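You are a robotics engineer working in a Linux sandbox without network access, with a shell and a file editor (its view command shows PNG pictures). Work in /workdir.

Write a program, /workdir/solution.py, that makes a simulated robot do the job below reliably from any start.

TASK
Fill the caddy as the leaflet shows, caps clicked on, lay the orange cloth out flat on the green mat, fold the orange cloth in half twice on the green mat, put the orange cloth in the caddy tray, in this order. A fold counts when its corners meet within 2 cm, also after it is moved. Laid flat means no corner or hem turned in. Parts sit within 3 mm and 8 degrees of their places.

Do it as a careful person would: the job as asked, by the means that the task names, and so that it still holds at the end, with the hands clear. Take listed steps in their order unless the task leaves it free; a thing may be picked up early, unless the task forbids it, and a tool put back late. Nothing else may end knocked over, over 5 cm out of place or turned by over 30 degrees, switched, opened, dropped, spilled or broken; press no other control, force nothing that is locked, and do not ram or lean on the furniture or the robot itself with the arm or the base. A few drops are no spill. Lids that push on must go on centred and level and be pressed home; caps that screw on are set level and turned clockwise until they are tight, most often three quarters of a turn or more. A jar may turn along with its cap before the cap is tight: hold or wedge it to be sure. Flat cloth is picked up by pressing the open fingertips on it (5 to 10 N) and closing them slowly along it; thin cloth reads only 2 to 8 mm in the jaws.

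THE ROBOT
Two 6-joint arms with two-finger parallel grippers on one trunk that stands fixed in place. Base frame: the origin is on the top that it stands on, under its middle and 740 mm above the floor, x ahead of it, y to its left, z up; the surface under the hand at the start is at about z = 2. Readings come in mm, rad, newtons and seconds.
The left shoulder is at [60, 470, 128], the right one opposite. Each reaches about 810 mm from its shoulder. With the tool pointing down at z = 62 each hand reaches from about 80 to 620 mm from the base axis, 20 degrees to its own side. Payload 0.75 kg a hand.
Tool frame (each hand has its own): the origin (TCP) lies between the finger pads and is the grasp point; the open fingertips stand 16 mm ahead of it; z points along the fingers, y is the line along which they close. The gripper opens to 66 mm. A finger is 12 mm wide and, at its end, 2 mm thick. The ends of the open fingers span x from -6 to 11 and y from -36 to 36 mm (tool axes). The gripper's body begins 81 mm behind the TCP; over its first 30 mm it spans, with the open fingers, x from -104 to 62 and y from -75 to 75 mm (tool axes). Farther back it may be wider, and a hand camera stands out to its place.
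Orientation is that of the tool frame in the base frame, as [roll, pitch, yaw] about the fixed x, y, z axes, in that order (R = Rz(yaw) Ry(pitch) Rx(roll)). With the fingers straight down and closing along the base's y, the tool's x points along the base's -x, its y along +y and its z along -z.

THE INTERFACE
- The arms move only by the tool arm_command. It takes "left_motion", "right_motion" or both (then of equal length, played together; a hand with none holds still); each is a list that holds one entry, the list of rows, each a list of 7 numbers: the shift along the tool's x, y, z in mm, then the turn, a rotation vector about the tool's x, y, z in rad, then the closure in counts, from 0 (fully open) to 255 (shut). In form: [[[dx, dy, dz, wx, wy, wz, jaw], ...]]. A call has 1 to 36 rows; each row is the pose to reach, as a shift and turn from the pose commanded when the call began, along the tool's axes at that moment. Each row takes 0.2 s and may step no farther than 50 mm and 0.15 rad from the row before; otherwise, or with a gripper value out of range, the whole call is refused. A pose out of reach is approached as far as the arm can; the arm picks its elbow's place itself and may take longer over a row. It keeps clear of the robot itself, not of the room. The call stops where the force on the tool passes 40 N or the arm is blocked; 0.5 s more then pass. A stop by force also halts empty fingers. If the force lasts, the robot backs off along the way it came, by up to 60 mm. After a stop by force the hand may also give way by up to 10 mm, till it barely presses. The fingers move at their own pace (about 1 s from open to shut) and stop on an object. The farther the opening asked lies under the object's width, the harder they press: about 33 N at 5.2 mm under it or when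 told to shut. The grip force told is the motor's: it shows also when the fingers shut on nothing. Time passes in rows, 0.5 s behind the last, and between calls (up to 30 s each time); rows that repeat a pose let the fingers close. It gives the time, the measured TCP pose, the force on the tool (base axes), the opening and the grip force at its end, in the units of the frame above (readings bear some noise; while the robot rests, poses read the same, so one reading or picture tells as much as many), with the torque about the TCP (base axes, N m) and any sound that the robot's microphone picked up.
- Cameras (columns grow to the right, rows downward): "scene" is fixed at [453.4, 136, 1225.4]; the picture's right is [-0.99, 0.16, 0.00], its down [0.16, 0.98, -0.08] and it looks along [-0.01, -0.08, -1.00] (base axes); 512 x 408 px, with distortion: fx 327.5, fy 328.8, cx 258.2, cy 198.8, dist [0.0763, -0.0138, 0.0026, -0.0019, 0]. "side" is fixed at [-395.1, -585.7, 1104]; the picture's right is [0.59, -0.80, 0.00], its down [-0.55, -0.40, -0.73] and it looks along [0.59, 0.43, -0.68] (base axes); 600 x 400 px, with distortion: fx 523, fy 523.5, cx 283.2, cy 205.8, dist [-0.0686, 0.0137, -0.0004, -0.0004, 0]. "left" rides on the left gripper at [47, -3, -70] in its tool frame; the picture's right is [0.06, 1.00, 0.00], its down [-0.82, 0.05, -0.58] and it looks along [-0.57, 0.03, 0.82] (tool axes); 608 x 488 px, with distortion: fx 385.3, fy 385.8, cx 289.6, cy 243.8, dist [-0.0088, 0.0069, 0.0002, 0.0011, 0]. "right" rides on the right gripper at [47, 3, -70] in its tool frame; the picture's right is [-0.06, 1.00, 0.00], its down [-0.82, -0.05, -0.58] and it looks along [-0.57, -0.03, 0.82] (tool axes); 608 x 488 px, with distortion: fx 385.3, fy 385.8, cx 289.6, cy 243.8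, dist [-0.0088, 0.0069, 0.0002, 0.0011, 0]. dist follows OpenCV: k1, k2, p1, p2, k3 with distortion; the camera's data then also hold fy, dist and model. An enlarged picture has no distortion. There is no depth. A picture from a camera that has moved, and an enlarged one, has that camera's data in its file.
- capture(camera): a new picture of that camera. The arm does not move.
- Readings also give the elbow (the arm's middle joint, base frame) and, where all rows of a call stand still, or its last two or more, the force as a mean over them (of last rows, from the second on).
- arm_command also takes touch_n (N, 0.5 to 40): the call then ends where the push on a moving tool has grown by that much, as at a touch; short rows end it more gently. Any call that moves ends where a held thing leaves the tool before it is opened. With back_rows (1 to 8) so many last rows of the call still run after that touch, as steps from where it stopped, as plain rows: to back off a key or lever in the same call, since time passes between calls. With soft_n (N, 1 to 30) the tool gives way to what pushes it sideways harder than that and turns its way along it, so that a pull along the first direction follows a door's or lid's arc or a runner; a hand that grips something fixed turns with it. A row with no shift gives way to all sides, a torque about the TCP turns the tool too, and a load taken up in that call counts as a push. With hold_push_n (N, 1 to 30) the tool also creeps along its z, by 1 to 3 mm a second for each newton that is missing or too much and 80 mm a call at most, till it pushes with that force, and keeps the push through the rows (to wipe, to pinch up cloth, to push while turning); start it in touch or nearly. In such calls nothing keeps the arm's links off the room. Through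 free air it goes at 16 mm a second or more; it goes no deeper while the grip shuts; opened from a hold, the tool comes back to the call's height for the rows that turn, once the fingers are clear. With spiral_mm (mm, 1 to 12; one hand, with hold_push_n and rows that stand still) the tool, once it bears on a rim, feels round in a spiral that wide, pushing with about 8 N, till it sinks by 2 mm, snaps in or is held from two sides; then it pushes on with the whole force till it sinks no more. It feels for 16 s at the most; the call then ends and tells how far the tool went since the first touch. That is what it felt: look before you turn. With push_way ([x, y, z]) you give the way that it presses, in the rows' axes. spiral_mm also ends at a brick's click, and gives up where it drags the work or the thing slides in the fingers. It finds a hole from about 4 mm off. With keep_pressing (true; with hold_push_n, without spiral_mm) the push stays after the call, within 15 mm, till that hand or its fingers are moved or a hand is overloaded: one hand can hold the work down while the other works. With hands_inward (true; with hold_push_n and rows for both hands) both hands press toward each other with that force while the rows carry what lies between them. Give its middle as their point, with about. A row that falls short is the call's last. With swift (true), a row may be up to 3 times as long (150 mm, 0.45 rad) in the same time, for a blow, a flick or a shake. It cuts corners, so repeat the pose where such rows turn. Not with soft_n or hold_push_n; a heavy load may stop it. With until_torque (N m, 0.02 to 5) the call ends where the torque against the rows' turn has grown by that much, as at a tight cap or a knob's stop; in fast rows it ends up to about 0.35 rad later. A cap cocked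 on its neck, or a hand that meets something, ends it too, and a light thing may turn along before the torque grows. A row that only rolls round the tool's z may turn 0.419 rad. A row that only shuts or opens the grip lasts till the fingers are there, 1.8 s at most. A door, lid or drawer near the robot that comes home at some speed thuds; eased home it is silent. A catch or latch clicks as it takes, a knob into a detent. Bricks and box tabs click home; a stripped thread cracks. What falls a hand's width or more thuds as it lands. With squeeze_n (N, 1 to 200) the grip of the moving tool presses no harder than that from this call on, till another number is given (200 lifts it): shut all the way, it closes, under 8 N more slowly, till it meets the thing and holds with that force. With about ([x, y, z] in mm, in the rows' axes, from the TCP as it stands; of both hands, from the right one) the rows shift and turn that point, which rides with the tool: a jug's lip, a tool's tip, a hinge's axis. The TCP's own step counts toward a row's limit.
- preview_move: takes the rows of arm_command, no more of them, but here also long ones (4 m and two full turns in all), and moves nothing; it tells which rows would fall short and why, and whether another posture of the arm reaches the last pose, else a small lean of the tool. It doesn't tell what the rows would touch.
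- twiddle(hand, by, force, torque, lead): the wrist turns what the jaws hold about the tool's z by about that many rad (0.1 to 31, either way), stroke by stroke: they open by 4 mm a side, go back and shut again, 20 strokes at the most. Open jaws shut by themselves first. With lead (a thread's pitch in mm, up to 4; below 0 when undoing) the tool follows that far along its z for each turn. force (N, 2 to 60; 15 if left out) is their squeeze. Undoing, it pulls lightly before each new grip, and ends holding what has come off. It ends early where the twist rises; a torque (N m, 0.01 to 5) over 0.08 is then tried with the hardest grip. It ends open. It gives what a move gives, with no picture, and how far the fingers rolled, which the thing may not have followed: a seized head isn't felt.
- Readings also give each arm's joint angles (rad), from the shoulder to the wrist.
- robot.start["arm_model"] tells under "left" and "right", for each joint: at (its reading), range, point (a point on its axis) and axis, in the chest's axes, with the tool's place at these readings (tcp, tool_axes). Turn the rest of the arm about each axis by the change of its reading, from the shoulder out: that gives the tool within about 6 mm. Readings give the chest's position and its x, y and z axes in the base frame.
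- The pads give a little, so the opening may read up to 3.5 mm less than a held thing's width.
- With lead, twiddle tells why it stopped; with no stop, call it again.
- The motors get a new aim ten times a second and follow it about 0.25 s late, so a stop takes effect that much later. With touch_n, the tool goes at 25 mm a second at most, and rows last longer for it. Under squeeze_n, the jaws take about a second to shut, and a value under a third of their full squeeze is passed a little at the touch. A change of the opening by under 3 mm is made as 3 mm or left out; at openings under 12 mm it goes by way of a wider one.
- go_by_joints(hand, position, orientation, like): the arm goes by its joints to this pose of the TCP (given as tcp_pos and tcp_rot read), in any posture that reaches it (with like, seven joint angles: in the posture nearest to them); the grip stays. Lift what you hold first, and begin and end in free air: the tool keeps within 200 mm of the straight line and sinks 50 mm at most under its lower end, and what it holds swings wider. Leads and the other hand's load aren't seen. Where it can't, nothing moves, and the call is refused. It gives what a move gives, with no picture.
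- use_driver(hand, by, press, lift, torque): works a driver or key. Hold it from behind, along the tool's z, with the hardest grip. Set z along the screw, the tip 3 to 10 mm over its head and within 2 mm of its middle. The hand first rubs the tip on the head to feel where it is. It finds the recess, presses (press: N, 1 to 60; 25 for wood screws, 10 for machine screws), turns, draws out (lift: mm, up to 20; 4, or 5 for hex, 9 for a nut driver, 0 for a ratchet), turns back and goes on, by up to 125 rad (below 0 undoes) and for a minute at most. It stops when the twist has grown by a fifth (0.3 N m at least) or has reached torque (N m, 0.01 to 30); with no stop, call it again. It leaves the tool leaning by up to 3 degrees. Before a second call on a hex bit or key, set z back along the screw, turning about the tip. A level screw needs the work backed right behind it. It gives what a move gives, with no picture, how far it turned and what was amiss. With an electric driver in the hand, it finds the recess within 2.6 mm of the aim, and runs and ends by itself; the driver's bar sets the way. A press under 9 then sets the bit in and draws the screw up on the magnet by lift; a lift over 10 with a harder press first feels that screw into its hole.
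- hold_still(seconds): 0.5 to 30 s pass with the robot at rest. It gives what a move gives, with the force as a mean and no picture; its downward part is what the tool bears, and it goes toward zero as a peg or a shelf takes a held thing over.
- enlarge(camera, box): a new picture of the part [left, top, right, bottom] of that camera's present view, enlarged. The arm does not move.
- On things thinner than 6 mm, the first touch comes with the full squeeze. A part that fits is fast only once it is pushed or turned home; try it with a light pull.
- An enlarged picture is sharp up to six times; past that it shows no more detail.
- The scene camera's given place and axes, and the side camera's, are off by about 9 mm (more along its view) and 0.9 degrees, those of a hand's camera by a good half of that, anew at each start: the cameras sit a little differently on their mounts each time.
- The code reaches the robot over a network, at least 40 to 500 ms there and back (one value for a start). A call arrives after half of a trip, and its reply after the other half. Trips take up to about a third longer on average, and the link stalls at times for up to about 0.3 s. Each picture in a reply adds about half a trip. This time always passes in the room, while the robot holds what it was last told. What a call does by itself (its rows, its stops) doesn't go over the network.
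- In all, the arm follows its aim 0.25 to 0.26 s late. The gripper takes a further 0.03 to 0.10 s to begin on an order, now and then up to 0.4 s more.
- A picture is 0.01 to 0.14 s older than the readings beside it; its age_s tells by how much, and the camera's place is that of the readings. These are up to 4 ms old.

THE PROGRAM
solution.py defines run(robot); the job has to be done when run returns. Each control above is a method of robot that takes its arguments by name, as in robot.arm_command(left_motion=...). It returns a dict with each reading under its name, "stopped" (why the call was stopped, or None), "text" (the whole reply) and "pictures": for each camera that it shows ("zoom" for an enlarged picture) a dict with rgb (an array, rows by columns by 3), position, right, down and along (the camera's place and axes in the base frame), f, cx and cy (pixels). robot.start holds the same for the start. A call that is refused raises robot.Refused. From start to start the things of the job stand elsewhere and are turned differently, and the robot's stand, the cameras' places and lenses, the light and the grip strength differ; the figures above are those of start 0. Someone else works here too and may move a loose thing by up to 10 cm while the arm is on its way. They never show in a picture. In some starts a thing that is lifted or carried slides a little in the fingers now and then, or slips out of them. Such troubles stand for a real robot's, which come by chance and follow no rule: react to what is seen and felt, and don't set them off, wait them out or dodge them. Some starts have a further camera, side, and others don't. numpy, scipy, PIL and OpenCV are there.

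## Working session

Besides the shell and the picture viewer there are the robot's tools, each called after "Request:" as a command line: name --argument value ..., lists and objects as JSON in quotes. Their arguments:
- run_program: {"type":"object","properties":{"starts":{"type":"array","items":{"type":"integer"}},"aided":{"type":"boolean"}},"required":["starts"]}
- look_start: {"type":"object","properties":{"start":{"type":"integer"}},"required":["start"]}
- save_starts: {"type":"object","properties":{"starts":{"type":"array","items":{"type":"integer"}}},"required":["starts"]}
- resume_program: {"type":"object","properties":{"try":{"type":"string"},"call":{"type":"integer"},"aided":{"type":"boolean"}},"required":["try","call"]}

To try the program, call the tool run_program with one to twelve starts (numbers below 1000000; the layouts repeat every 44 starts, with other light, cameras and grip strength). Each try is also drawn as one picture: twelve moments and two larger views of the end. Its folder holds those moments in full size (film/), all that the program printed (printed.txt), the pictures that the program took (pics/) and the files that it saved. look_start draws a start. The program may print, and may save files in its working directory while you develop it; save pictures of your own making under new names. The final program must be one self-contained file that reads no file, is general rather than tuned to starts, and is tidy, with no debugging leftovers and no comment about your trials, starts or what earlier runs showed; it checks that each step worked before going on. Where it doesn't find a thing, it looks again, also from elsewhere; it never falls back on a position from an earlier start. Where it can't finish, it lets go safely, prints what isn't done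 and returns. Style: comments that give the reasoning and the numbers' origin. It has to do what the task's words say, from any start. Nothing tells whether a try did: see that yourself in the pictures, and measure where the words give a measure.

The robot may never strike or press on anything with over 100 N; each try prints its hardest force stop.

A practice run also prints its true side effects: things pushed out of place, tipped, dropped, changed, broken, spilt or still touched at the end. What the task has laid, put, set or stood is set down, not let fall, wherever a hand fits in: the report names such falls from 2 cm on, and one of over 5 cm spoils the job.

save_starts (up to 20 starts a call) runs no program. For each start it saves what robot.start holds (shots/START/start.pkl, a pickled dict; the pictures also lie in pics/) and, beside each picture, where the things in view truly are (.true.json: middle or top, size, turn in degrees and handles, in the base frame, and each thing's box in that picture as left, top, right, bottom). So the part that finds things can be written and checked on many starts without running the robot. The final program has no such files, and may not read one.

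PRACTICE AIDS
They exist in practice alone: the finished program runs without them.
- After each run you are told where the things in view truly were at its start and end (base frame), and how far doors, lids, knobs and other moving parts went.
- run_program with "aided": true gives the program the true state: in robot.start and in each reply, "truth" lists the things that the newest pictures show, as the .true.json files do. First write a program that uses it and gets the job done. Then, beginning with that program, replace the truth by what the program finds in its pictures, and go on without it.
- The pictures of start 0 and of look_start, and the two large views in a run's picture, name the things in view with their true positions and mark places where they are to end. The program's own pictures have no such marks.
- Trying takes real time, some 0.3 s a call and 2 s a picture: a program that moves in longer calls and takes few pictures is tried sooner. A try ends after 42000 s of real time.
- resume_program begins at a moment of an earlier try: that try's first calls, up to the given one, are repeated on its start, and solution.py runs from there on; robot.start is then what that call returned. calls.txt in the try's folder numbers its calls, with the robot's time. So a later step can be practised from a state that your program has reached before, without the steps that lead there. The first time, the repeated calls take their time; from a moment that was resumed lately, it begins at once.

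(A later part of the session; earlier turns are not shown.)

```bash
cd /workdir && sed -n 1,380p src/f_cloth.py
```

```text
# ---------------------------------------------------------------------------
# The cloth's outline on the table.
# ---------------------------------------------------------------------------

CLOTH_SIDE, CLOTH_TOP = 276.0, 3.0


def largest(mask):
    count, labels, stats, _ = cv2.connectedComponentsWithStats(mask.astype(np.uint8))
    return labels == 1 + np.argmax(stats[1:, cv2.CC_STAT_AREA]) if count > 1 else mask


def cloth_and_table(camera):
    """Where a picture shows the cloth, and where it shows the bare mat, table or caddy."""
    rgb = camera.rgb
    smooth = cv2.GaussianBlur(rgb.astype(np.float32), (0, 0), 0.7)
    cloth = grown(orange(rgb), 1) & (smooth[..., 0] > 1.12 * smooth[..., 1])
    cloth = binary_fill_holes(cv2.morphologyEx(cloth.astype(np.uint8), cv2.MORPH_OPEN, np.ones((2, 2))))
    # The glossy fingers mirror the table's blue.
    return cloth, grown(green(rgb) | blue(rgb), 2) & ~cloth & ~grown(robot_mask(rgb) | camera.fingers, 3)


class Vertex:
    """A point where the outline turns outward.

    A free corner of the cloth is sharp and square, with straight hems; where a fold or a crumple
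    makes the vertex, it seldom is all three.  `belief` tells from 0 to 1 how much it looks free.
    """

    def __init__(self, rim, place):
        nearest = np.argmin(length(rim - place))
        bend, middles, self.hems = min((self.sides(rim, nearest + k) for k in range(-8, 9, 2)), key=lambda s: s[0])
        steps = np.linalg.lstsq(self.hems.T * [1, -1], middles[1] - middles[0], rcond=None)[0]
        blunt = length(rim - middles[0] - steps[0] * self.hems[0]).min()
        skew = np.arcsin(np.clip(self.hems[0] @ self.hems[1], -1, 1))
        self.flaw = length([bend / 3, skew / 0.17, blunt / 3.5])
        self.place, self.belief = place, 1 / (1 + (self.flaw / 1.5) ** 4)
        self.outward = unit(place - rim[(nearest + np.arange(-40, 41)) % len(rim)].mean(0))

    def along_hem(self, side):
        """The way out along one hem: the one turned counter-clockwise from `outward` for side 1, the other for -1."""
        angle = max(side * wrap(bearing(-hem) - bearing(self.outward)) for hem in self.hems)
        return turn(Z * side * np.clip(angle, 0.5, 1.05)) @ self.outward

    @staticmethod
    def sides(rim, index):
        """Lines along the rim from 5 to 32 mm on either side, and how far the rim strays from them."""
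        points = rim[(index + np.outer([1, -1], np.arange(5, 32))) % len(rim)]
        middles, ways = points.mean(1), unit(points[:, 14:].mean(1) - points[:, :13].mean(1))
        return np.abs(np.cross(points - middles[:, None], ways[:, None])[..., 2]).max(1).sum(), middles, ways


class Outline:
    """The cloth's footprint, from pictures taken from several sides, in cells of 1 mm."""

    def __init__(self, cameras, around, half=330, z=CLOTH_TOP):
        self.cameras, self.origin = cameras, at_height(np.round(around) - half, z)
        size = (2 * half + 1,) * 2
        points = self.origin + np.stack([*np.indices(size), np.zeros(size)], -1)
        covered, bare = np.zeros((2, *size), bool)
        for camera in cameras:
            pixels = camera.project(points)
            for cells, mask in zip((covered, bare), cloth_and_table(camera)):
                cells |= sample(np.pad(mask, 1).astype(np.float32), pixels + 1) > 0.5
        # What stands high seems to lie farther off, so only what no picture shows bare is counted.
        self.mask = largest(covered & ~bare & (points[..., 0] < 620))
        self.area = self.mask.sum()
        self.found = self.area > 400
        if self.found:
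            self.middle = points[self.mask].mean(0)
            self.inside = distance_transform_edt(self.mask) - distance_transform_edt(~self.mask)
            contour = max(cv2.findContours(self.mask.astype(np.uint8), cv2.RETR_EXTERNAL, cv2.CHAIN_APPROX_NONE)[0], key=len)
            # So much of the rim has no bare table beside it: a finger or the picture's border cuts it.
            self.cut = self.world(contour[~grown(bare, 4)[contour[:, 0, 1], contour[:, 0, 0]]])
            rim = gaussian_filter1d(self.world(contour), 1.0, axis=0, mode="wrap")
            run = np.r_[0, np.cumsum(length(np.diff(rim, axis=0)))]
            self.rim = np.stack([np.interp(np.arange(run[-1]), run, rim[:, k]) for k in range(3)], -1)
            self.hull = self.world(cv2.approxPolyDP(cv2.convexHull(contour), 5.0, True))

    def world(self, contour):
        return self.origin + np.c_[contour[:, 0, ::-1], np.zeros(len(contour))]

    def vertices(self):
        return [Vertex(self.rim, place) for place in self.hull]

    def depth(self, points):
        """How far these points lie inside the footprint."""
        return sample(self.inside, (np.asarray(points) - self.origin)[..., 1::-1])

    def box(self, along):
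        """The smallest rectangle around the footprint: its axes, the first one nearest to `along`, and its size."""
        angle = np.radians(cv2.minAreaRect(self.rim[:, :2].astype(np.float32))[2])
        axes = turn(Z * (bearing(along) + wrap(4 * (angle - bearing(along))) / 4))
        return axes, np.ptp(self.rim @ axes[:, :2], axis=0)

    def corners(self, along):
        """The outermost points, seen along that way: far left, far right, near right, near left."""
        axes = self.box(along)[0]
        return np.array([self.farthest(axes @ way) for way in ([1, 1, 0], [1, -1, 0], [-1, -1, 0], [-1, 1, 0])])

    def farthest(self, way):
        return self.rim[np.argmax(self.rim @ way)]

    def squared(self, first, second):
        """Where the two sides meet that face these ways; that holds also if a finger hides the very corner."""
        near = self.rim[length(self.rim - self.farthest(first + second)) < 55]
        return first * (near @ first).max() + second * (near @ second).max() + self.origin[2] * Z

    def edge(self, point, inward, within=30):
        """Where a line that comes in this way meets the cloth, near this point."""
        line = point + np.arange(-within, within, 0.5)[:, None] * inward
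        inside = self.depth(line) > 0 if self.found else [True]
        if inside[0] or not np.any(inside):
            raise Setback("the cloth is not where it was")
        return line[np.argmax(inside)]

    def pinch_near(self, vertex, along, width, inset):
        """The spot nearest to a vertex where both fingertips, `width` apart, stand so far inside."""
        offsets = np.stack([*np.indices((61, 61)) * 2.0 - 60, np.zeros((61, 61))], -1).reshape(-1, 3)
        feet = np.array([a * width / 2 * along + b * 5 * np.cross(Z, along) for a in (-1, 1) for b in (-1, 1)])
        shortfall = np.maximum(0, inset - self.depth(vertex + offsets[:, None] + feet)).mean(1)
        return vertex + offsets[np.argmin(length(offsets) + 8 * shortfall)]


# ---------------------------------------------------------------------------
# Hands on the cloth.  A spot is where a hand's fingertips are, with the tool's axes.
# ---------------------------------------------------------------------------

PINCH_WIDTH, PINCH_FORCE = 36.0, 8.5
DRAG_LAG = 6.0  # how far a pressed hand trails its command
HELD = 0.7  # the jaws read 2 mm or more on cloth, and 0 on nothing
HAND = np.vstack([HAND_BODY, finger_points(PINCH_WIDTH)])
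# The tray's three walls, the block with the wells, and the parts that stand in them, as boxes in the caddy's axes.
FILLED_CADDY = [((-131, -100, 0), (-127, 100, 24)), ((-131, -100, 0), (65, -96, 24)), ((-131, 96, 0), (65, 100, 24)),
                ((65, -100, 0), (131, 100, 24)), ((86, -82, 0), (106, 0, 84)), ((76, -6, 0), (116, 34, 51)), ((80, 52, 0), (112, 84, 99))]


def tip_of(arm):
    return arm.pose[0] + arm.pose[1] @ TIP


def holds(arm):
    return arm.jaw == SHUT and arm.width > HELD


def yaw_along(way, near):
    """Of the two yaws at which the fingers close along this way, the one nearer to `near`."""
    return near + wrap(2 * (bearing(way) + np.pi / 2 - near)) / 2


def needed(pose):
    if not pose:
        raise Setback("a hand has no room there")
    return pose


def drawn_back(spot, distance):
    return tip_pose(spot[0] - distance * spot[1][:, 2], spot[1])


def apart(*poses):
    """Whether the two hands have room beside each other in these poses."""
    left, right = (place + HAND @ axes.T for place, axes in poses)
    return length(poses[0][0] - poses[1][0]) > 330 or cKDTree(left).query(right)[0].min() > 18


class ClothHands:
    def __init__(self, rig):
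        self.rig, self.mat = rig, rig.mat
        # The cloth is laid out as near to the robot's middle line as the mat allows.
        self.spot = self.mat.world([-20, min(-55 - self.mat.place[1], 58), CLOTH_TOP])
        self.along, self.left_way = self.mat.axes[:, 0], self.mat.axes[:, 1]
        self.tried = []  # where the cloth was held in vain since it was last laid
        self.closed = []  # the vertices of a folded cloth at which it has no corner
        self.busy = False  # whether the hands may still be at the cloth

    def note(self, *a):
        pass

    def gap(self, pose):
        """The room between a hand and the furniture, the caddy, and the parts that stand in its wells."""
        points = pose[0] + HAND @ pose[1].T
        own = self.rig.caddy.own(points)
        return min(room_gap(self.mat, points), *(box_gap(own, *box).min() for box in FILLED_CADDY))

    def hand_at(self, arm, tip, yaw, grounded=False, planning=False):
        """The pose with the fingertips at `tip`, leaning as little as reach and room ask; None if there is none.

        On the table the hand leans only about the line of its fingertips, so that both touch.
        Plans leave some reach in hand for what a closer look may change.
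        """
        own = arm.heading(tip)
        for elbow, lean in itertools.product((0.72, 0.55)[:2 - planning], np.arange(0, 0.61 if grounded else 1.01, 0.05)):
            axes = tool_axes(yaw, lean * np.sign(np.cos(yaw - own))) if grounded else tool_axes(own, lean, own - yaw)
            if arm.reaches(tip_pose(tip, axes), elbow) and self.gap(tip_pose(tip, axes)) > (8 if elbow > 0.7 else 3):
                return tip_pose(tip, axes)
        return None

    def eased(self, arm, tip, axes):
        """The pose with the fingertips at `tip`, leant away from the shoulder where the reach asks for it."""
        poses = [tip_pose(tip, turn(np.cross(level(arm.heading(tip)), Z) * lean) @ axes) for lean in np.arange(0, 0.71, 0.05)]
        return next((pose for pose in poses if arm.reaches(pose, 0.7)), poses[-1])

    def facing(self, arm, tip, axes):
        """A pose 100 mm from the spot, with that in the camera's view."""
        poses = [drawn_back((tip, turn(np.cross(level(arm.heading(tip)), Z) * lean) @ axes), 100) for lean in np.arange(0, 0.71, 0.05)]
        return next((pose for pose in poses if arm.reaches(pose, 0.7)), poses[-1])

    def look(self, around, distance=470, whole=True):
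        """The cloth's outline, seen from above by the hands that are free.

        They turn and look again while fingers hide a part of it, or of its part around that place.
        """
        rig, cameras = self.rig, []
        arms = [arm for arm in rig.arms if not holds(arm)]
        for spin in (0, 0.7, -0.7):
            views = {}
            for arm in arms:
                poses = (rig.view_of(arm, around, 0, lean, spin, distance, 0.15) for lean in np.arange(0.0, 0.9, 0.1))
                views[arm] = next((pose for pose in poses if arm.reaches(pose, 0.6)), rig.home(arm))
            rig.swing(views, jaws={arm: 0 for arm in arms})
            cameras += [rig.look(arm) for arm in arms]
            outline = Outline(cameras, around)
            if not outline.found or (whole | (length(outline.cut - around) < 90)).sum() < 8:
                break
        return outline

    def find(self, around):
        """Looks for the cloth there, and then all over the table."""
        for place in [around] + [self.mat.world([x, y, 0]) for x, y in ((0, -330), (0, 0), (-120, -200), (-50, 250))]:
            outline = self.look(place)
            if outline.found and length(outline.middle - place) > 120:
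                outline = self.look(outline.middle)
            if outline.area > 6000:
                return outline
        raise Trouble("the cloth was not found")

    def hover(self, poses):
        """Brings these hands to their poses, and any other empty one out of their way."""
        rig = self.rig
        if len(poses) == 1:
            rig.swing({arm: poses.get(arm) or rig.home(arm) for arm in rig.arms if not holds(arm)})
            return
        # The hands turn while they are well apart, and then come in straight.
        wide = {}
        for arm, (place, axes) in poses.items():
            options = [(place + share * unit(rig.home(arm)[0] - place), axes) for share in (90, 60, 30)]
            wide[arm] = next((pose for pose in options if arm.reaches(pose) and self.gap(pose) > 7), poses[arm])
        rig.swing({arm: rig.home(arm) for arm in rig.arms})
        rig.swing(wide)
        rig.move({arm: [pose] for arm, pose in poses.items()})

    def pressing(self, arms, force):
        """Options for a call that presses straight down.  Two hands can only press along their fingers."""
        return dict(hold_push_n=force, **({"push_way": (arms[0].aim[1].T @ -Z).tolist()} if len(arms) == 1 else {}))

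    def touch(self, spots, width, force):
        """Sets the fingertips on the cloth, so far apart."""
        rig, arms = self.rig, list(spots)
        rig.move({arm: [tip_pose(tip + 30 * Z, axes)] for arm, (tip, axes) in spots.items()},
                 jaws={arm: jaw_for(width) for arm in arms})
        rig.settle(arms, 1.5, 2)
        rig.move({arm: [tip_pose(tip + 4 * Z, axes)] for arm, (tip, axes) in spots.items()}, speed=60, free=False)
        rig.stay({arm: arm.jaw for arm in arms}, rows=3, **self.pressing(arms, force))

    def slide(self, orders, force, lag=DRAG_LAG):
        """Each hand shifts along the table in step with its slowly working fingers; orders are (shift, jaw)."""
        rows = {}
        for arm, (shift, jaw) in orders.items():
            before, arm.jaw = jaw_for(arm.width), jaw
            shares = (jaw_steps(arm, 6) - before) / (jaw - before) if abs(jaw - before) > 20 else np.linspace(0, 1, 7)[1:]
            ahead = lag * shift / max(length(shift), 1)
            rows[arm] = [tuple((place + ahead + share * shift, axes) for place, axes in (arm.reading, arm.aim)) for share in shares]
        self.rig.send(rows, gradually=True, **(self.pressing(list(orders), force) if force else {}))
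        for arm in orders:
            arm.goal, arm.target = arm.q, None

    def pinch(self, spots, width):
        """Gathers a ridge between the pressed fingertips."""
        self.touch(spots, width, PINCH_FORCE)
        self.slide({arm: (0 * Z, SHUT) for arm in spots}, PINCH_FORCE)
        self.note("pinch")

    @staticmethod
    def check_hold(arms):
        if not all(map(holds, arms)):
            raise Setback("the cloth slipped out")

    def wipings(self, arm, start, shift):
        """The tool's axes with which a wipe has room; first those with the fingertips one behind the other."""
        ahead = yaw_along(shift, arm.heading(start))
        for spin in sorted(np.arange(-2.8, 2.81, 0.4), key=abs):
            poses = [self.hand_at(arm, start + step, ahead + spin, True) for step in (0 * Z, shift, 70 * Z)]
            if all(poses):
                axes = max((pose[1] for pose in poses[:2]), key=lambda axes: axes[2, 2])
                if all(self.gap(tip_pose(start + share * shift, axes)) > 3 for share in (0, 0.5, 1)):
                    yield axes

    def lift(self, arms, height):
        for arm in arms:
            arm.target = None
        self.rig.move({arm: [self.eased(arm, tip_of(arm) + height * Z, arm.pose[1])] for arm in arms}, speed=120, free=False)
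        for arm in arms:
            self.rig.fix_aim(arm)

    def let_go(self):
        """Leaves what the hands still hold of the cloth on the mat, and takes them away."""
        rig = self.rig
        last = next((arm for arm in rig.arms if holds(arm) and np.any(np.abs(self.mat.own(tip_of(arm))) > [*MAT_HALF, 40])), None)
        others = [arm for arm in rig.arms if arm is not last]
        rig.stay({arm: jaw_for(max(arm.width, 50)) for arm in others}, rows=2)
        rig.go_home(others)
        if last:
            # It comes down aslant, toward the hand's own side, so that the cloth doesn't pile up.
            rig.rise([last])
            rig.fix_aim(last)
            side = np.sign(last.shoulder[1]) * Y
            for place in (at_height(290 * X - 60 * side, 290), at_height(self.spot - 20 * X + 140 * side, 16)):
                rig.swing({last: self.eased(last, place, tool_axes(last.heading(place)))})
            self.tried.append(place)
            rig.stay({last: jaw_for(50)}, rows=2)
            rig.go_home([last])
        self.busy = False


# ---------------------------------------------------------------------------
# Laying the cloth out flat.
#
# A cloth that hangs from one corner has the opposite one lowest, and one that hangs from both has
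# the other two lowest.  So the right hand trails the heap out by a corner, the left takes the far
# one, and they lay the cloth down as a triangle.  The right hand changes over to its apex, and
# they lay it again from these two neighbours.  The last wrinkles are wiped out.
# ---------------------------------------------------------------------------

# The trail runs near the robot, where the right hand gets high enough and the left one reaches its far end.
TRAIL_START, TRAIL_END = np.array([230.0, 20.0, CLOTH_TOP]), np.array([230.0, -415.0, CLOTH_TOP])

NARROWEST = 185.0  # between upright hands, each 150 mm wide
# A corner that lies flat has less flaw than the first; one whose tip is turned in, more than the
# second.  In between are tips that only curl up a little.
CLEAN, CURLED = 1.9, 3.3
RUBS = 6
TIME_LIMIT = 2400.0  # s; the whole job takes about 700 s when nothing goes wrong


class Pinch:
    """One fingertip stays at `anchor`, and the other comes to it from `anchor + PINCH_WIDTH * out`."""

    def __init__(self, hands, arm, anchor, out, yaw, vertex):
        self.hands, self.arm, self.anchor, self.out, self.yaw, self.vertex = hands, arm, anchor, out, yaw, vertex
        self.beyond, self.planned_only = vertex.place - anchor, True

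    def moved(self, anchor, angle=0.0):
        other = copy.copy(self)
        other.anchor, other.yaw = anchor, self.yaw + angle
        other.out, other.beyond = turn(Z * angle) @ self.out, turn(Z * angle) @ self.beyond
        return other

    def open_pose(self, height=0.0, grounded=True):
        tip = self.anchor + self.out * PINCH_WIDTH / 2 + Z * height
        return self.hands.hand_at(self.arm, tip, self.yaw, grounded, self.planned_only)

    def pose(self, height=0.0, grounded=False):
        return self.hands.hand_at(self.arm, self.anchor + Z * height, self.yaw, grounded, self.planned_only)


def trail_turn(vertex):
    """The turn that has a vertex lead the trail, as far as the wrist allows."""
    return np.clip(wrap(bearing(-Y) - bearing(vertex.outward)), -1.6, 1.6)


class Flattening(ClothHands):
    def plan_pinch(self, arm, outline, vertex, out, angle=0.0):
        """A pinch that closes along `out`, which is along a hem: the cloth buckles most readily that way.

        Of the two yaws that do so, the hand takes the one that suits a later turn by `angle`.
        """
        own = arm.heading(vertex.place) - angle / 2
```

```bash
cd /workdir && sed -n 380,740p src/f_cloth.py
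```

```text
        own = arm.heading(vertex.place) - angle / 2
        for twist in (0, 0.2, -0.2, 0.4, -0.4):
            along = turn(Z * twist) @ out
            anchor = outline.pinch_near(vertex.place, along, PINCH_WIDTH, 7) - along * PINCH_WIDTH / 2
            pinch = Pinch(self, arm, anchor, along, yaw_along(along, own), vertex)
            if pinch.open_pose(0) and pinch.open_pose(110, False) and pinch.pose(0, True) and pinch.pose(40):
                return pinch
        return None

    def take(self, outline, pinches):
        """Each hand pinches up its vertex, after a look from close by; one that misses tries farther in."""
        rig, cameras = self.rig, outline.cameras
        self.tried += [p.vertex.place for p in pinches]
        self.hover({p.arm: p.open_pose(110, False) for p in pinches})
        # At a folded cloth's rim the fingers would get the lower layers too.
        insets, self.closed = (16, 12, 7) if self.closed else (7, 11, 16), []
        for inset in insets:
            spots = {}
            for p in pinches:
                close = Outline(cameras + [rig.picture(p.arm)], p.vertex.place, 110)
                near = close.rim[length(close.rim - p.vertex.place) < 48] if close.found else []
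                if not len(near):
                    raise Setback("the cloth is not where it was")
                vertex = near[np.argmax(near @ p.vertex.outward)]
                middle = close.pinch_near(vertex, p.out, PINCH_WIDTH, inset)
                p.anchor = middle - p.out * PINCH_WIDTH / 2
                p.beyond, p.planned_only = vertex - p.anchor, False
                spots[p.arm] = (middle, needed(p.open_pose())[1])
            self.touch(spots, PINCH_WIDTH, 6)
            self.slide({p.arm: (-PINCH_WIDTH / 2 * p.out, SHUT) for p in pinches}, 6)
            self.note("shut")
            pinches, cameras = [p for p in pinches if not holds(p.arm)], []
            if not pinches:
                return
            self.lift([p.arm for p in pinches], 35)
            rig.move({p.arm: [needed(p.open_pose(110, False))] for p in pinches}, jaws={p.arm: 0 for p in pinches})
        raise Setback("the pinch missed the cloth")

    def release(self, pinches, height=5):
        """Lets go just above the table: a tip that is turned under would be pressed into a lasting crease.

        The inner finger stays, and the outer one brushes the ridge outward.
        """
        self.rig.move({p.arm: [needed(p.pose(height))] for p in pinches}, speed=50, free=False)
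        self.slide({p.arm: (22 * p.out, jaw_for(44)) for p in pinches}, 0, 2)
        self.note("open")
        self.lift([p.arm for p in pinches], 120)

    def trail_path(self, pinch, angle, scale=1.0):
        """Up to where the cloth hangs free, and down to the right at a flat angle; `scale` is for a cloth that hangs short."""
        way = scale * (TRAIL_END - TRAIL_START)
        stages = [(pinch.anchor, 40, 0), (0.6 * pinch.anchor + 0.4 * TRAIL_START, 230, 0.3), (TRAIL_START - 60 * Y, 372 * scale, 1),
                  (TRAIL_START, 372 * scale, 1), (TRAIL_START + 0.3 * way, 300 * scale, 1), (TRAIL_START + 0.88 * way, 30, 1), (TRAIL_START + way, 24, 1)]
        path = [needed(pinch.moved(place, angle * share).pose(height)) for place, height, share in stages]
        return needed(pinch.arm.follows(path) and path), pinch.moved(TRAIL_START + way, angle)

    def take_first(self, outline):
        """The right hand pinches up the vertex that is most like a free corner, and sticks out the most."""
        # On a tight heap few vertices look like corners, so there it counts more which is handy.
        looks, handy = (1, 1) if outline.area < 0.235 * CLOTH_SIDE ** 2 else (1.5, 0.2)

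        def worth(vertex):
            offset = vertex.place - outline.middle
            return (looks * vertex.belief + (length(offset) - handy * offset[1]) / 200
                    - sum(length(vertex.place - place) < 25 for place in self.tried + 2 * self.closed))

        for vertex, side in itertools.product(sorted(outline.vertices(), key=worth, reverse=True), (1, -1)):
            try:
                pinch = needed(self.plan_pinch(self.rig.right, outline, vertex, vertex.along_hem(side), trail_turn(vertex)))
                self.trail_path(pinch, trail_turn(vertex))
            except Setback:
                continue
            self.note("trail", outline, [vertex])
            self.take(outline, [pinch])
            return pinch
        self.fetch(outline)
        raise Setback("the cloth lay out of the right hand's reach")

    def fetch(self, outline):
        """Takes hold of the cloth anywhere, so that let_go() brings it to the mat."""
        for place in sorted(outline.rim[::25], key=lambda place: length(place - self.spot)):
            tip = outline.pinch_near(place, Y, 44, 12) + 14 * Z
            for arm in self.rig.arms:
                pose = self.hand_at(arm, tip, yaw_along(Y, arm.heading(tip)), True)
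                if pose and outline.depth([tip])[0] > 10:
                    self.hover({arm: self.eased(arm, tip + 110 * Z, pose[1])})
                    self.pinch({arm: (tip, pose[1])}, 44)
                    self.lift([arm], 90)
                    return
        raise Trouble("the cloth lies out of reach")

    def look_closely(self, place):
        outline = self.look(place, 340, False)
        if not outline.found:
            raise Setback("the cloth is not where it was")
        return outline

    def take_opposite(self, outline):
        """The right hand trails the cloth out and keeps hold; the left one pinches up the corner that came last."""
        rig = self.rig
        held = self.take_first(outline)
        angle, scale = trail_turn(held.vertex), 1.0
        for _ in range(3):
            path, held = self.trail_path(held, angle, scale)
            rig.move({held.arm: path[:4]}, speed=170, turning=0.9, rest=2, free=False)
            rig.move({held.arm: path[4:]}, speed=170, free=False)
            self.check_hold([held.arm])
            outline = self.look_closely(held.anchor + 330 * scale * Y)
            vertex = Vertex(outline.rim, outline.farthest(Y))
            pinch = next(filter(None, (self.plan_pinch(rig.left, outline, vertex, vertex.along_hem(side), np.pi / 4) for side in (-1, 1))), None)
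            self.note("far %.1f/%.0f%s" % (vertex.flaw, length(vertex.place - held.anchor), "-" if not pinch else "S" if pinch.out[0] < 0 else "T"), outline, [vertex])
            if pinch:
                self.take(outline, [pinch])
                return pinch, held
            # A cloth that hung short has ended beyond the left hand's reach, so it is trailed again, less far.
            angle, scale = 0, np.clip((length(vertex.place - held.anchor) + 10) / 372, 0.65, scale - 0.05)
            rig.swing({rig.left: rig.home(rig.left)})
        raise Setback("the far corner is out of reach")

    def room_for(self, poses):
        """A pose in which the left hand, with the corner that it holds, is out of the way of the right one in these."""
        left = self.rig.left
        away = np.cross(Z, unit(at_height(tip_of(left) - poses[0][0], 0)))
        options = (tip_pose(tip_of(left) + rise * Z, turn(away * lean) @ left.pose[1])
                   for rise in (0, 20, 40, 60) for lean in (0, 0.25, 0.4, 0.55))
        return next((option for option in options if left.reaches(option) and self.gap(option) > 3
                     and all(apart(option, pose) for pose in poses)), None)

    def swing_top_layer(self, apex, pivot):
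        """No picture tells which of two corners lies on top.  But a wipe takes only the top layer
        along, so the right hand swings that out beyond the other.  False if it has no room to."""
        arm = self.rig.right
        start, shift = apex + 55 * self.along + 3 * Z, 50 * np.cross(Z, unit(at_height(pivot - apex, 0)))
        for axes in itertools.islice(self.wipings(arm, start, shift), 9):
            room = self.room_for([tip_pose(start + step, axes) for step in (0 * Z, shift, 80 * Z)])
            if room:
                self.rig.move({self.rig.left: [room]}, free=False)
                self.hover({arm: self.eased(arm, start + 80 * Z, axes)})
                self.touch({arm: (start, axes)}, 14, 4)
                self.slide({arm: (shift, arm.jaw)}, 4)
                self.lift([arm], 110)
                return True
        return False

    def take_apex(self, held, other):
        """The right hand lets its end of the triangle go, and pinches up the top layer's corner at the apex."""
        arm = self.rig.right
        self.release([other], 10)
        outline = self.look_closely((held.anchor + other.anchor) / 2 - 195 * self.along)
        apex = outline.farthest(-self.along)
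        self.note("wipe", outline, [Vertex(outline.rim, apex)])
        if self.swing_top_layer(apex, held.anchor):
            outline = self.look_closely(apex + 20 * self.left_way)
        vertex = max(outline.vertices(), key=lambda v: v.place @ (0.35 * self.left_way - self.along) - 4 * min(v.flaw, 5))
        self.note("apex %.1f" % vertex.flaw, outline, [vertex])
        angle = wrap(bearing(self.left_way) - bearing(held.anchor - vertex.place))
        pinch = needed(self.plan_pinch(arm, outline, vertex, vertex.along_hem(-1), angle))
        self.rig.move({held.arm: [needed(self.room_for([pinch.pose(0, True), pinch.open_pose(110, False)]))]}, free=False)
        self.take(outline, [pinch])
        return held, pinch

    def lay_paths(self, pinches, lead, span, scale=1.0):
        """Both hands' paths up to where the cloth hangs, out to `span`, and down to where it lies.

        The hands go the way `lead`, and the cloth follows them; `scale` is for a shorter one.
        """
        line, middle = pinches[0].anchor - pinches[1].anchor, (pinches[0].anchor + pinches[1].anchor) / 2
        angle = wrap(bearing(self.left_way) - bearing(line))
        left, right = (turn(Z * angle) @ p.beyond for p in pinches)
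        # The hands use all the room between the easel and the robot.  The left one keeps to its
        # place beside the caddy, however far the right one goes out.
        start = self.spot - 200 * lead + (CLOTH_SIDE / 2 - left @ self.left_way) * self.left_way
        gathered = max(0, (left + right) @ lead / 2)
        end, scale = start + (scale * 372 - gathered) * lead, min(scale, 1 - gathered / CLOTH_SIDE)

        def held(left, share, distance):
            places = left, left - distance * turn(Z * angle * share) @ unit(line)
            return [p.moved(place, angle * share) for p, place in zip(pinches, places)]

        stages, first = [], max(NARROWEST, length(line))
        for share in np.linspace(0, 1, 5):
            place = middle + (start - first / 2 * self.left_way - middle) * share + first / 2 * turn(Z * angle * share) @ unit(line)
            stages.append((held(place, share, first), min(305, 45 + 400 * share)))
        # The hem touches down with the hands at about 250 mm.  A flat descent there keeps it from turning under.
        stages += [(held(place, 1, span), height) for place, height in
                   ((start, 305), (start + 30 * scale * lead, 268 * scale), (start + 140 * scale * lead, 195 * scale), (end - 45 * lead, 30), (end, 24))]
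        poses = [[needed(p.pose(height)) for p in pair] for pair, height in stages]
        paths = dict(zip(self.rig.arms, map(list, zip(*poses))))
        if pinches[0].planned_only:
            needed(all(apart(*pair) for pair in poses) and all(arm.follows(path) for arm, path in paths.items()))
        return paths, stages[-1][0]

    def lay(self, pinches, lead, scale=1.0):
        """Hangs the cloth taut between the hands and lays it down.  Returns the pinches, still held just above the table."""
        rig = self.rig
        asked = max(NARROWEST, length(pinches[0].anchor - pinches[1].anchor))
        paths = self.lay_paths(pinches, lead, asked, scale)[0]
        rig.move({arm: path[:5] for arm, path in paths.items()}, speed=160, turning=0.8, rest=1, free=False)
        # The right hand steps outward until the hands no longer get apart: then the cloth is taut.
        span = first = length(tip_of(rig.left) - tip_of(rig.right))
        while asked < 322:
            asked += 15
            rig.move({rig.right: [self.lay_paths(pinches, lead, asked, scale)[0][rig.right][5]]}, free=False)
            before, span = span, length(tip_of(rig.left) - tip_of(rig.right))
            if span - before < 8:
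                break
        self.note("taut %.0f from %.0f asked %.0f F%.0f" % (span, first, asked, rig.right.force[1] - rig.left.force[1]))
        self.check_hold(rig.arms)
        paths, ends = self.lay_paths(pinches, lead, span + 2, scale)
        rig.move({arm: path[6:] for arm, path in paths.items()}, speed=140, free=False)
        self.note("laid")
        self.check_hold(rig.arms)
        self.tried = []
        return ends

    def open_up(self, outline):
        """Lays the cloth out, however it lies."""
        held = self.lay(self.take_opposite(outline), self.along, 0.75)
        # Hands that got less far apart hold no opposite corners, and what they have laid has no apex.
        if length(held[0].anchor - held[1].anchor) > CLOTH_SIDE + 14:
            held = self.lay(self.take_apex(*held), -self.along)
        self.release(held)

    def lay_again(self, outline):
        """Lays an open cloth anew from two clean neighbouring corners; False if the hands find no such pair."""
        offers = []
        for pair in itertools.permutations(outline.vertices(), 2):
            line = pair[0].place - pair[1].place
            angle, aside = wrap(bearing(self.left_way) - bearing(line)), np.cross(Z, unit(line))
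            aside *= np.sign((pair[0].place - outline.middle) @ aside)
            # No cloth lies beyond the line between neighbours.
            if (225 < length(line) < 290 and abs(angle) < 2.0 and max(v.flaw for v in pair) < 2.3 and sum(v.flaw for v in pair) < 3.3
                    and ((outline.rim - pair[0].place) @ aside).max() < 20
                    and not any(length(v.place - place) < 25 for v in pair for place in self.tried + self.closed)):
                cost = pair[0].flaw + pair[1].flaw + abs(angle) / 2 + (CLOTH_SIDE - length(line)) / 20
                # A pinch along the hem between the hands tends to roll the side hem under, so it is the second choice.
                for hems in itertools.product((1, -1), repeat=2):
                    offers.append((cost + hems.count(-1), pair, np.sign(np.cross(line, aside)[2]) * np.array([1, -1]) * hems, angle, aside))
        for _, pair, sides, angle, aside in sorted(offers, key=lambda offer: offer[0]):
            pinches = [self.plan_pinch(arm, outline, vertex, vertex.along_hem(side), angle)
                       for arm, vertex, side in zip(self.rig.arms, pair, sides)]
            # The same face stays up.
            lead = self.along * np.sign(turn(Z * angle) @ aside @ self.along)
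            try:
                needed(all(pinches) and all(apart(*poses) for poses in itertools.product(
                    *((p.open_pose(), p.pose(0, True), p.open_pose(110, False)) for p in pinches))))
                self.lay_paths(pinches, lead, length(pinches[0].anchor - pinches[1].anchor))
            except Setback:
                continue
            self.note("pair 0", outline, pair)
            self.take(outline, pinches)
            self.release(self.lay(pinches, lead))
            return True
        return False

    def stroke(self, outline, sign, least):
        """Presses on both far corners (sign 1) or both near ones, and draws them to their places, or beyond.

        That straightens their hem and the sides, and unrolls what is turned under at the other end.
        """
        rig, out = self.rig, sign * self.along
        corners = outline.corners(X)[[0, 1] if sign > 0 else [3, 2]]
        shifts = self.spot + CLOTH_SIDE / 2 * out + (CLOTH_SIDE / 2 + 4) * np.outer([1, -1], self.left_way) - corners
        shifts += out * max(0, least - (shifts @ out).mean())
        # Cloth can only be drawn: what the hands have in common sideways must not outweigh the pull.
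        common, pull = shifts.mean(0) @ self.left_way, (shifts @ out).mean()
        shifts -= (common - np.clip(common, -pull / 2, pull / 2)) * self.left_way
        spots = {}
        for arm, corner, shift in zip(rig.arms, corners, shifts):
            options = []
            for spin in np.arange(-2.8, 2.81, 0.4):
                yaw = arm.heading(corner) + spin
                tip = outline.pinch_near(corner, level(yaw + np.pi / 2), 14, 8)
                poses = [self.hand_at(arm, tip + step, yaw, True) for step in (0 * Z, 1.2 * shift, 70 * Z)]
                if all(poses) and self.gap(tip_pose(tip, poses[1][1])) > 5:
                    options.append((max(pose[1][2, 2] for pose in poses) + 0.02 * abs(spin), tip, poses[1][1]))
            spots[arm] = min(needed(options), key=lambda option: option[0])[1:]
        self.hover({arm: self.eased(arm, tip + 80 * Z, axes) for arm, (tip, axes) in spots.items()})
        self.touch(spots, 14, 4)
        self.slide({arm: (shift, arm.jaw) for arm, shift in zip(rig.arms, shifts)}, 4)
        self.note("stroked %s" % shifts[:, :2].round().tolist())
        self.lift(rig.arms, 110)

    def rub_out(self, outline, index, reach):
        """One hand pins the cloth down, and the other rubs outward over a corner whose very tip is turned in.

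        Such a tip is jammed in its crease, and stays so when the cloth is only hung up or drawn along.
        """
        arm, other = self.rig.arms[::1 if index in (0, 3) else -1]
        out = outline.box(X)[0] @ unit([(1, 1, 0), (1, -1, 0), (-1, -1, 0), (-1, 1, 0)][index])
        ahead = outline.rim @ out
        start = outline.rim[ahead > ahead.max() - 8].mean(0) - 15 * out
        pin = start - 220 * out
        spots = needed(next(({arm: (start, first), other: (pin, second)}
                             for first, second in itertools.product(self.wipings(arm, start, reach * out), self.wipings(other, pin, out))
                             if apart(tip_pose(start, first), tip_pose(pin, second))), None))
        self.hover({hand: self.eased(hand, tip + 80 * Z, axes) for hand, (tip, axes) in spots.items()})
        self.touch({other: spots[other]}, 0, 8)
        self.rig.stay({other: SHUT}, rows=6, keep_pressing=True, hold_push_n=22, push_way=(other.sinking_way() @ other.aim[1]).tolist())
        self.touch({arm: spots[arm]}, 0, 5)
        self.note("rubbing %s" % tip_of(arm).round())
        self.slide({arm: (reach * out, SHUT)}, 5)
        self.note("rubbed %s" % tip_of(arm).round())
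        for hand in spots:
            self.lift([hand], 110)

    def in_place(self, outline, shortest):
        """Whether the corners are in their places on the mat, with the whole cloth between them."""
        corners = outline.corners(X)
        off = np.abs(self.mat.own(corners) - self.mat.own(self.spot))[:, :2] - CLOTH_SIDE / 2
        return (outline.area > 0.96 * CLOTH_SIDE ** 2 and length(corners - np.roll(corners, 1, 0)).min() > shortest
                and np.all(np.abs(off) < [20, 32]) and np.all(np.abs(self.mat.own(corners)[:, :2]) < MAT_HALF))

    def flatten(self, around):
        """Returns the outline of the cloth, flat on the mat."""
        strokes = rubs = lays = sign = 0
        drawn = set()  # the blunt corners that the last stroke, at the other end, should have unrolled
        while self.rig.time < TIME_LIMIT:
            try:
                if self.busy:
                    self.let_go()
                outline = self.find(around)
                around, share, corners = outline.middle, outline.area / CLOTH_SIDE ** 2, outline.corners(X)
                sides = length(corners - np.roll(corners, 1, 0))
                flaws = np.array([Vertex(outline.rim, corner).flaw for corner in corners])
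                # Beside a hem that stays short, even a small flaw is a pleat that is jammed.
                pleated = (np.minimum(sides, np.roll(sides, -1)) < CLOTH_SIDE - 16) & (flaws > CLEAN) & (strokes + rubs > 2)
                jammed = set(np.nonzero(pleated | (flaws > CURLED))[0])
                blunt = jammed if strokes + rubs > 1 else set(np.nonzero(flaws > CLEAN)[0])
                self.note("square %.3f sides %s flaws %s off %s" % (share, sides.round(), flaws.round(1), (around - self.spot)[:2].round()))
                # A low wrinkle that three strokes have left in a hem is put up with.
                if not blunt and self.in_place(outline, CLOTH_SIDE - (9 if strokes < 3 else 16)):
                    return outline
                if rubs >= RUBS and len(blunt) == 1 and self.in_place(outline, CLOTH_SIDE - 22):
                    print("The tip of one corner of the cloth stays turned in.")
                    return outline
                stuck, drawn, self.busy = drawn & jammed, set(), True
                if stuck and share > 0.92 and rubs < RUBS:
                    strokes, rubs = 0, rubs + 1
                    self.note("rub %d" % min(stuck), outline)
                    self.rub_out(outline, min(stuck), 34 + 8 * ((rubs - 1) % 3))
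                elif (share > (0.82 if sides[1::2].mean() > 243 else 0.89) and length(around - self.spot) < 90
                      and strokes < (6 if share > 0.95 else 4)):
                    # The ends take turns, and the first is the one that has farther to go.  A hem
                    # that is turned under at the other end takes twice its width to unroll.
                    sign = -sign if strokes else np.sign((self.spot - around) @ self.along)
                    strokes, drawn = strokes + 1, blunt & ({2, 3} if sign > 0 else {0, 1})
                    self.note("smooth", outline)
                    self.stroke(outline, sign, np.clip(2 * (CLOTH_SIDE - 4 - sides[::2].mean()), 36 if drawn else 8, 52))
                else:
                    strokes, lays, around = 0, lays + 1, self.spot
                    if lays > 2 or not self.lay_again(outline):
                        lays = 0
                        self.open_up(outline)
                self.busy = False
            except Setback as setback:
                self.note("setback %s" % setback)
                self.busy = True
        raise Trouble("there is no time left to lay the cloth out anew")
```

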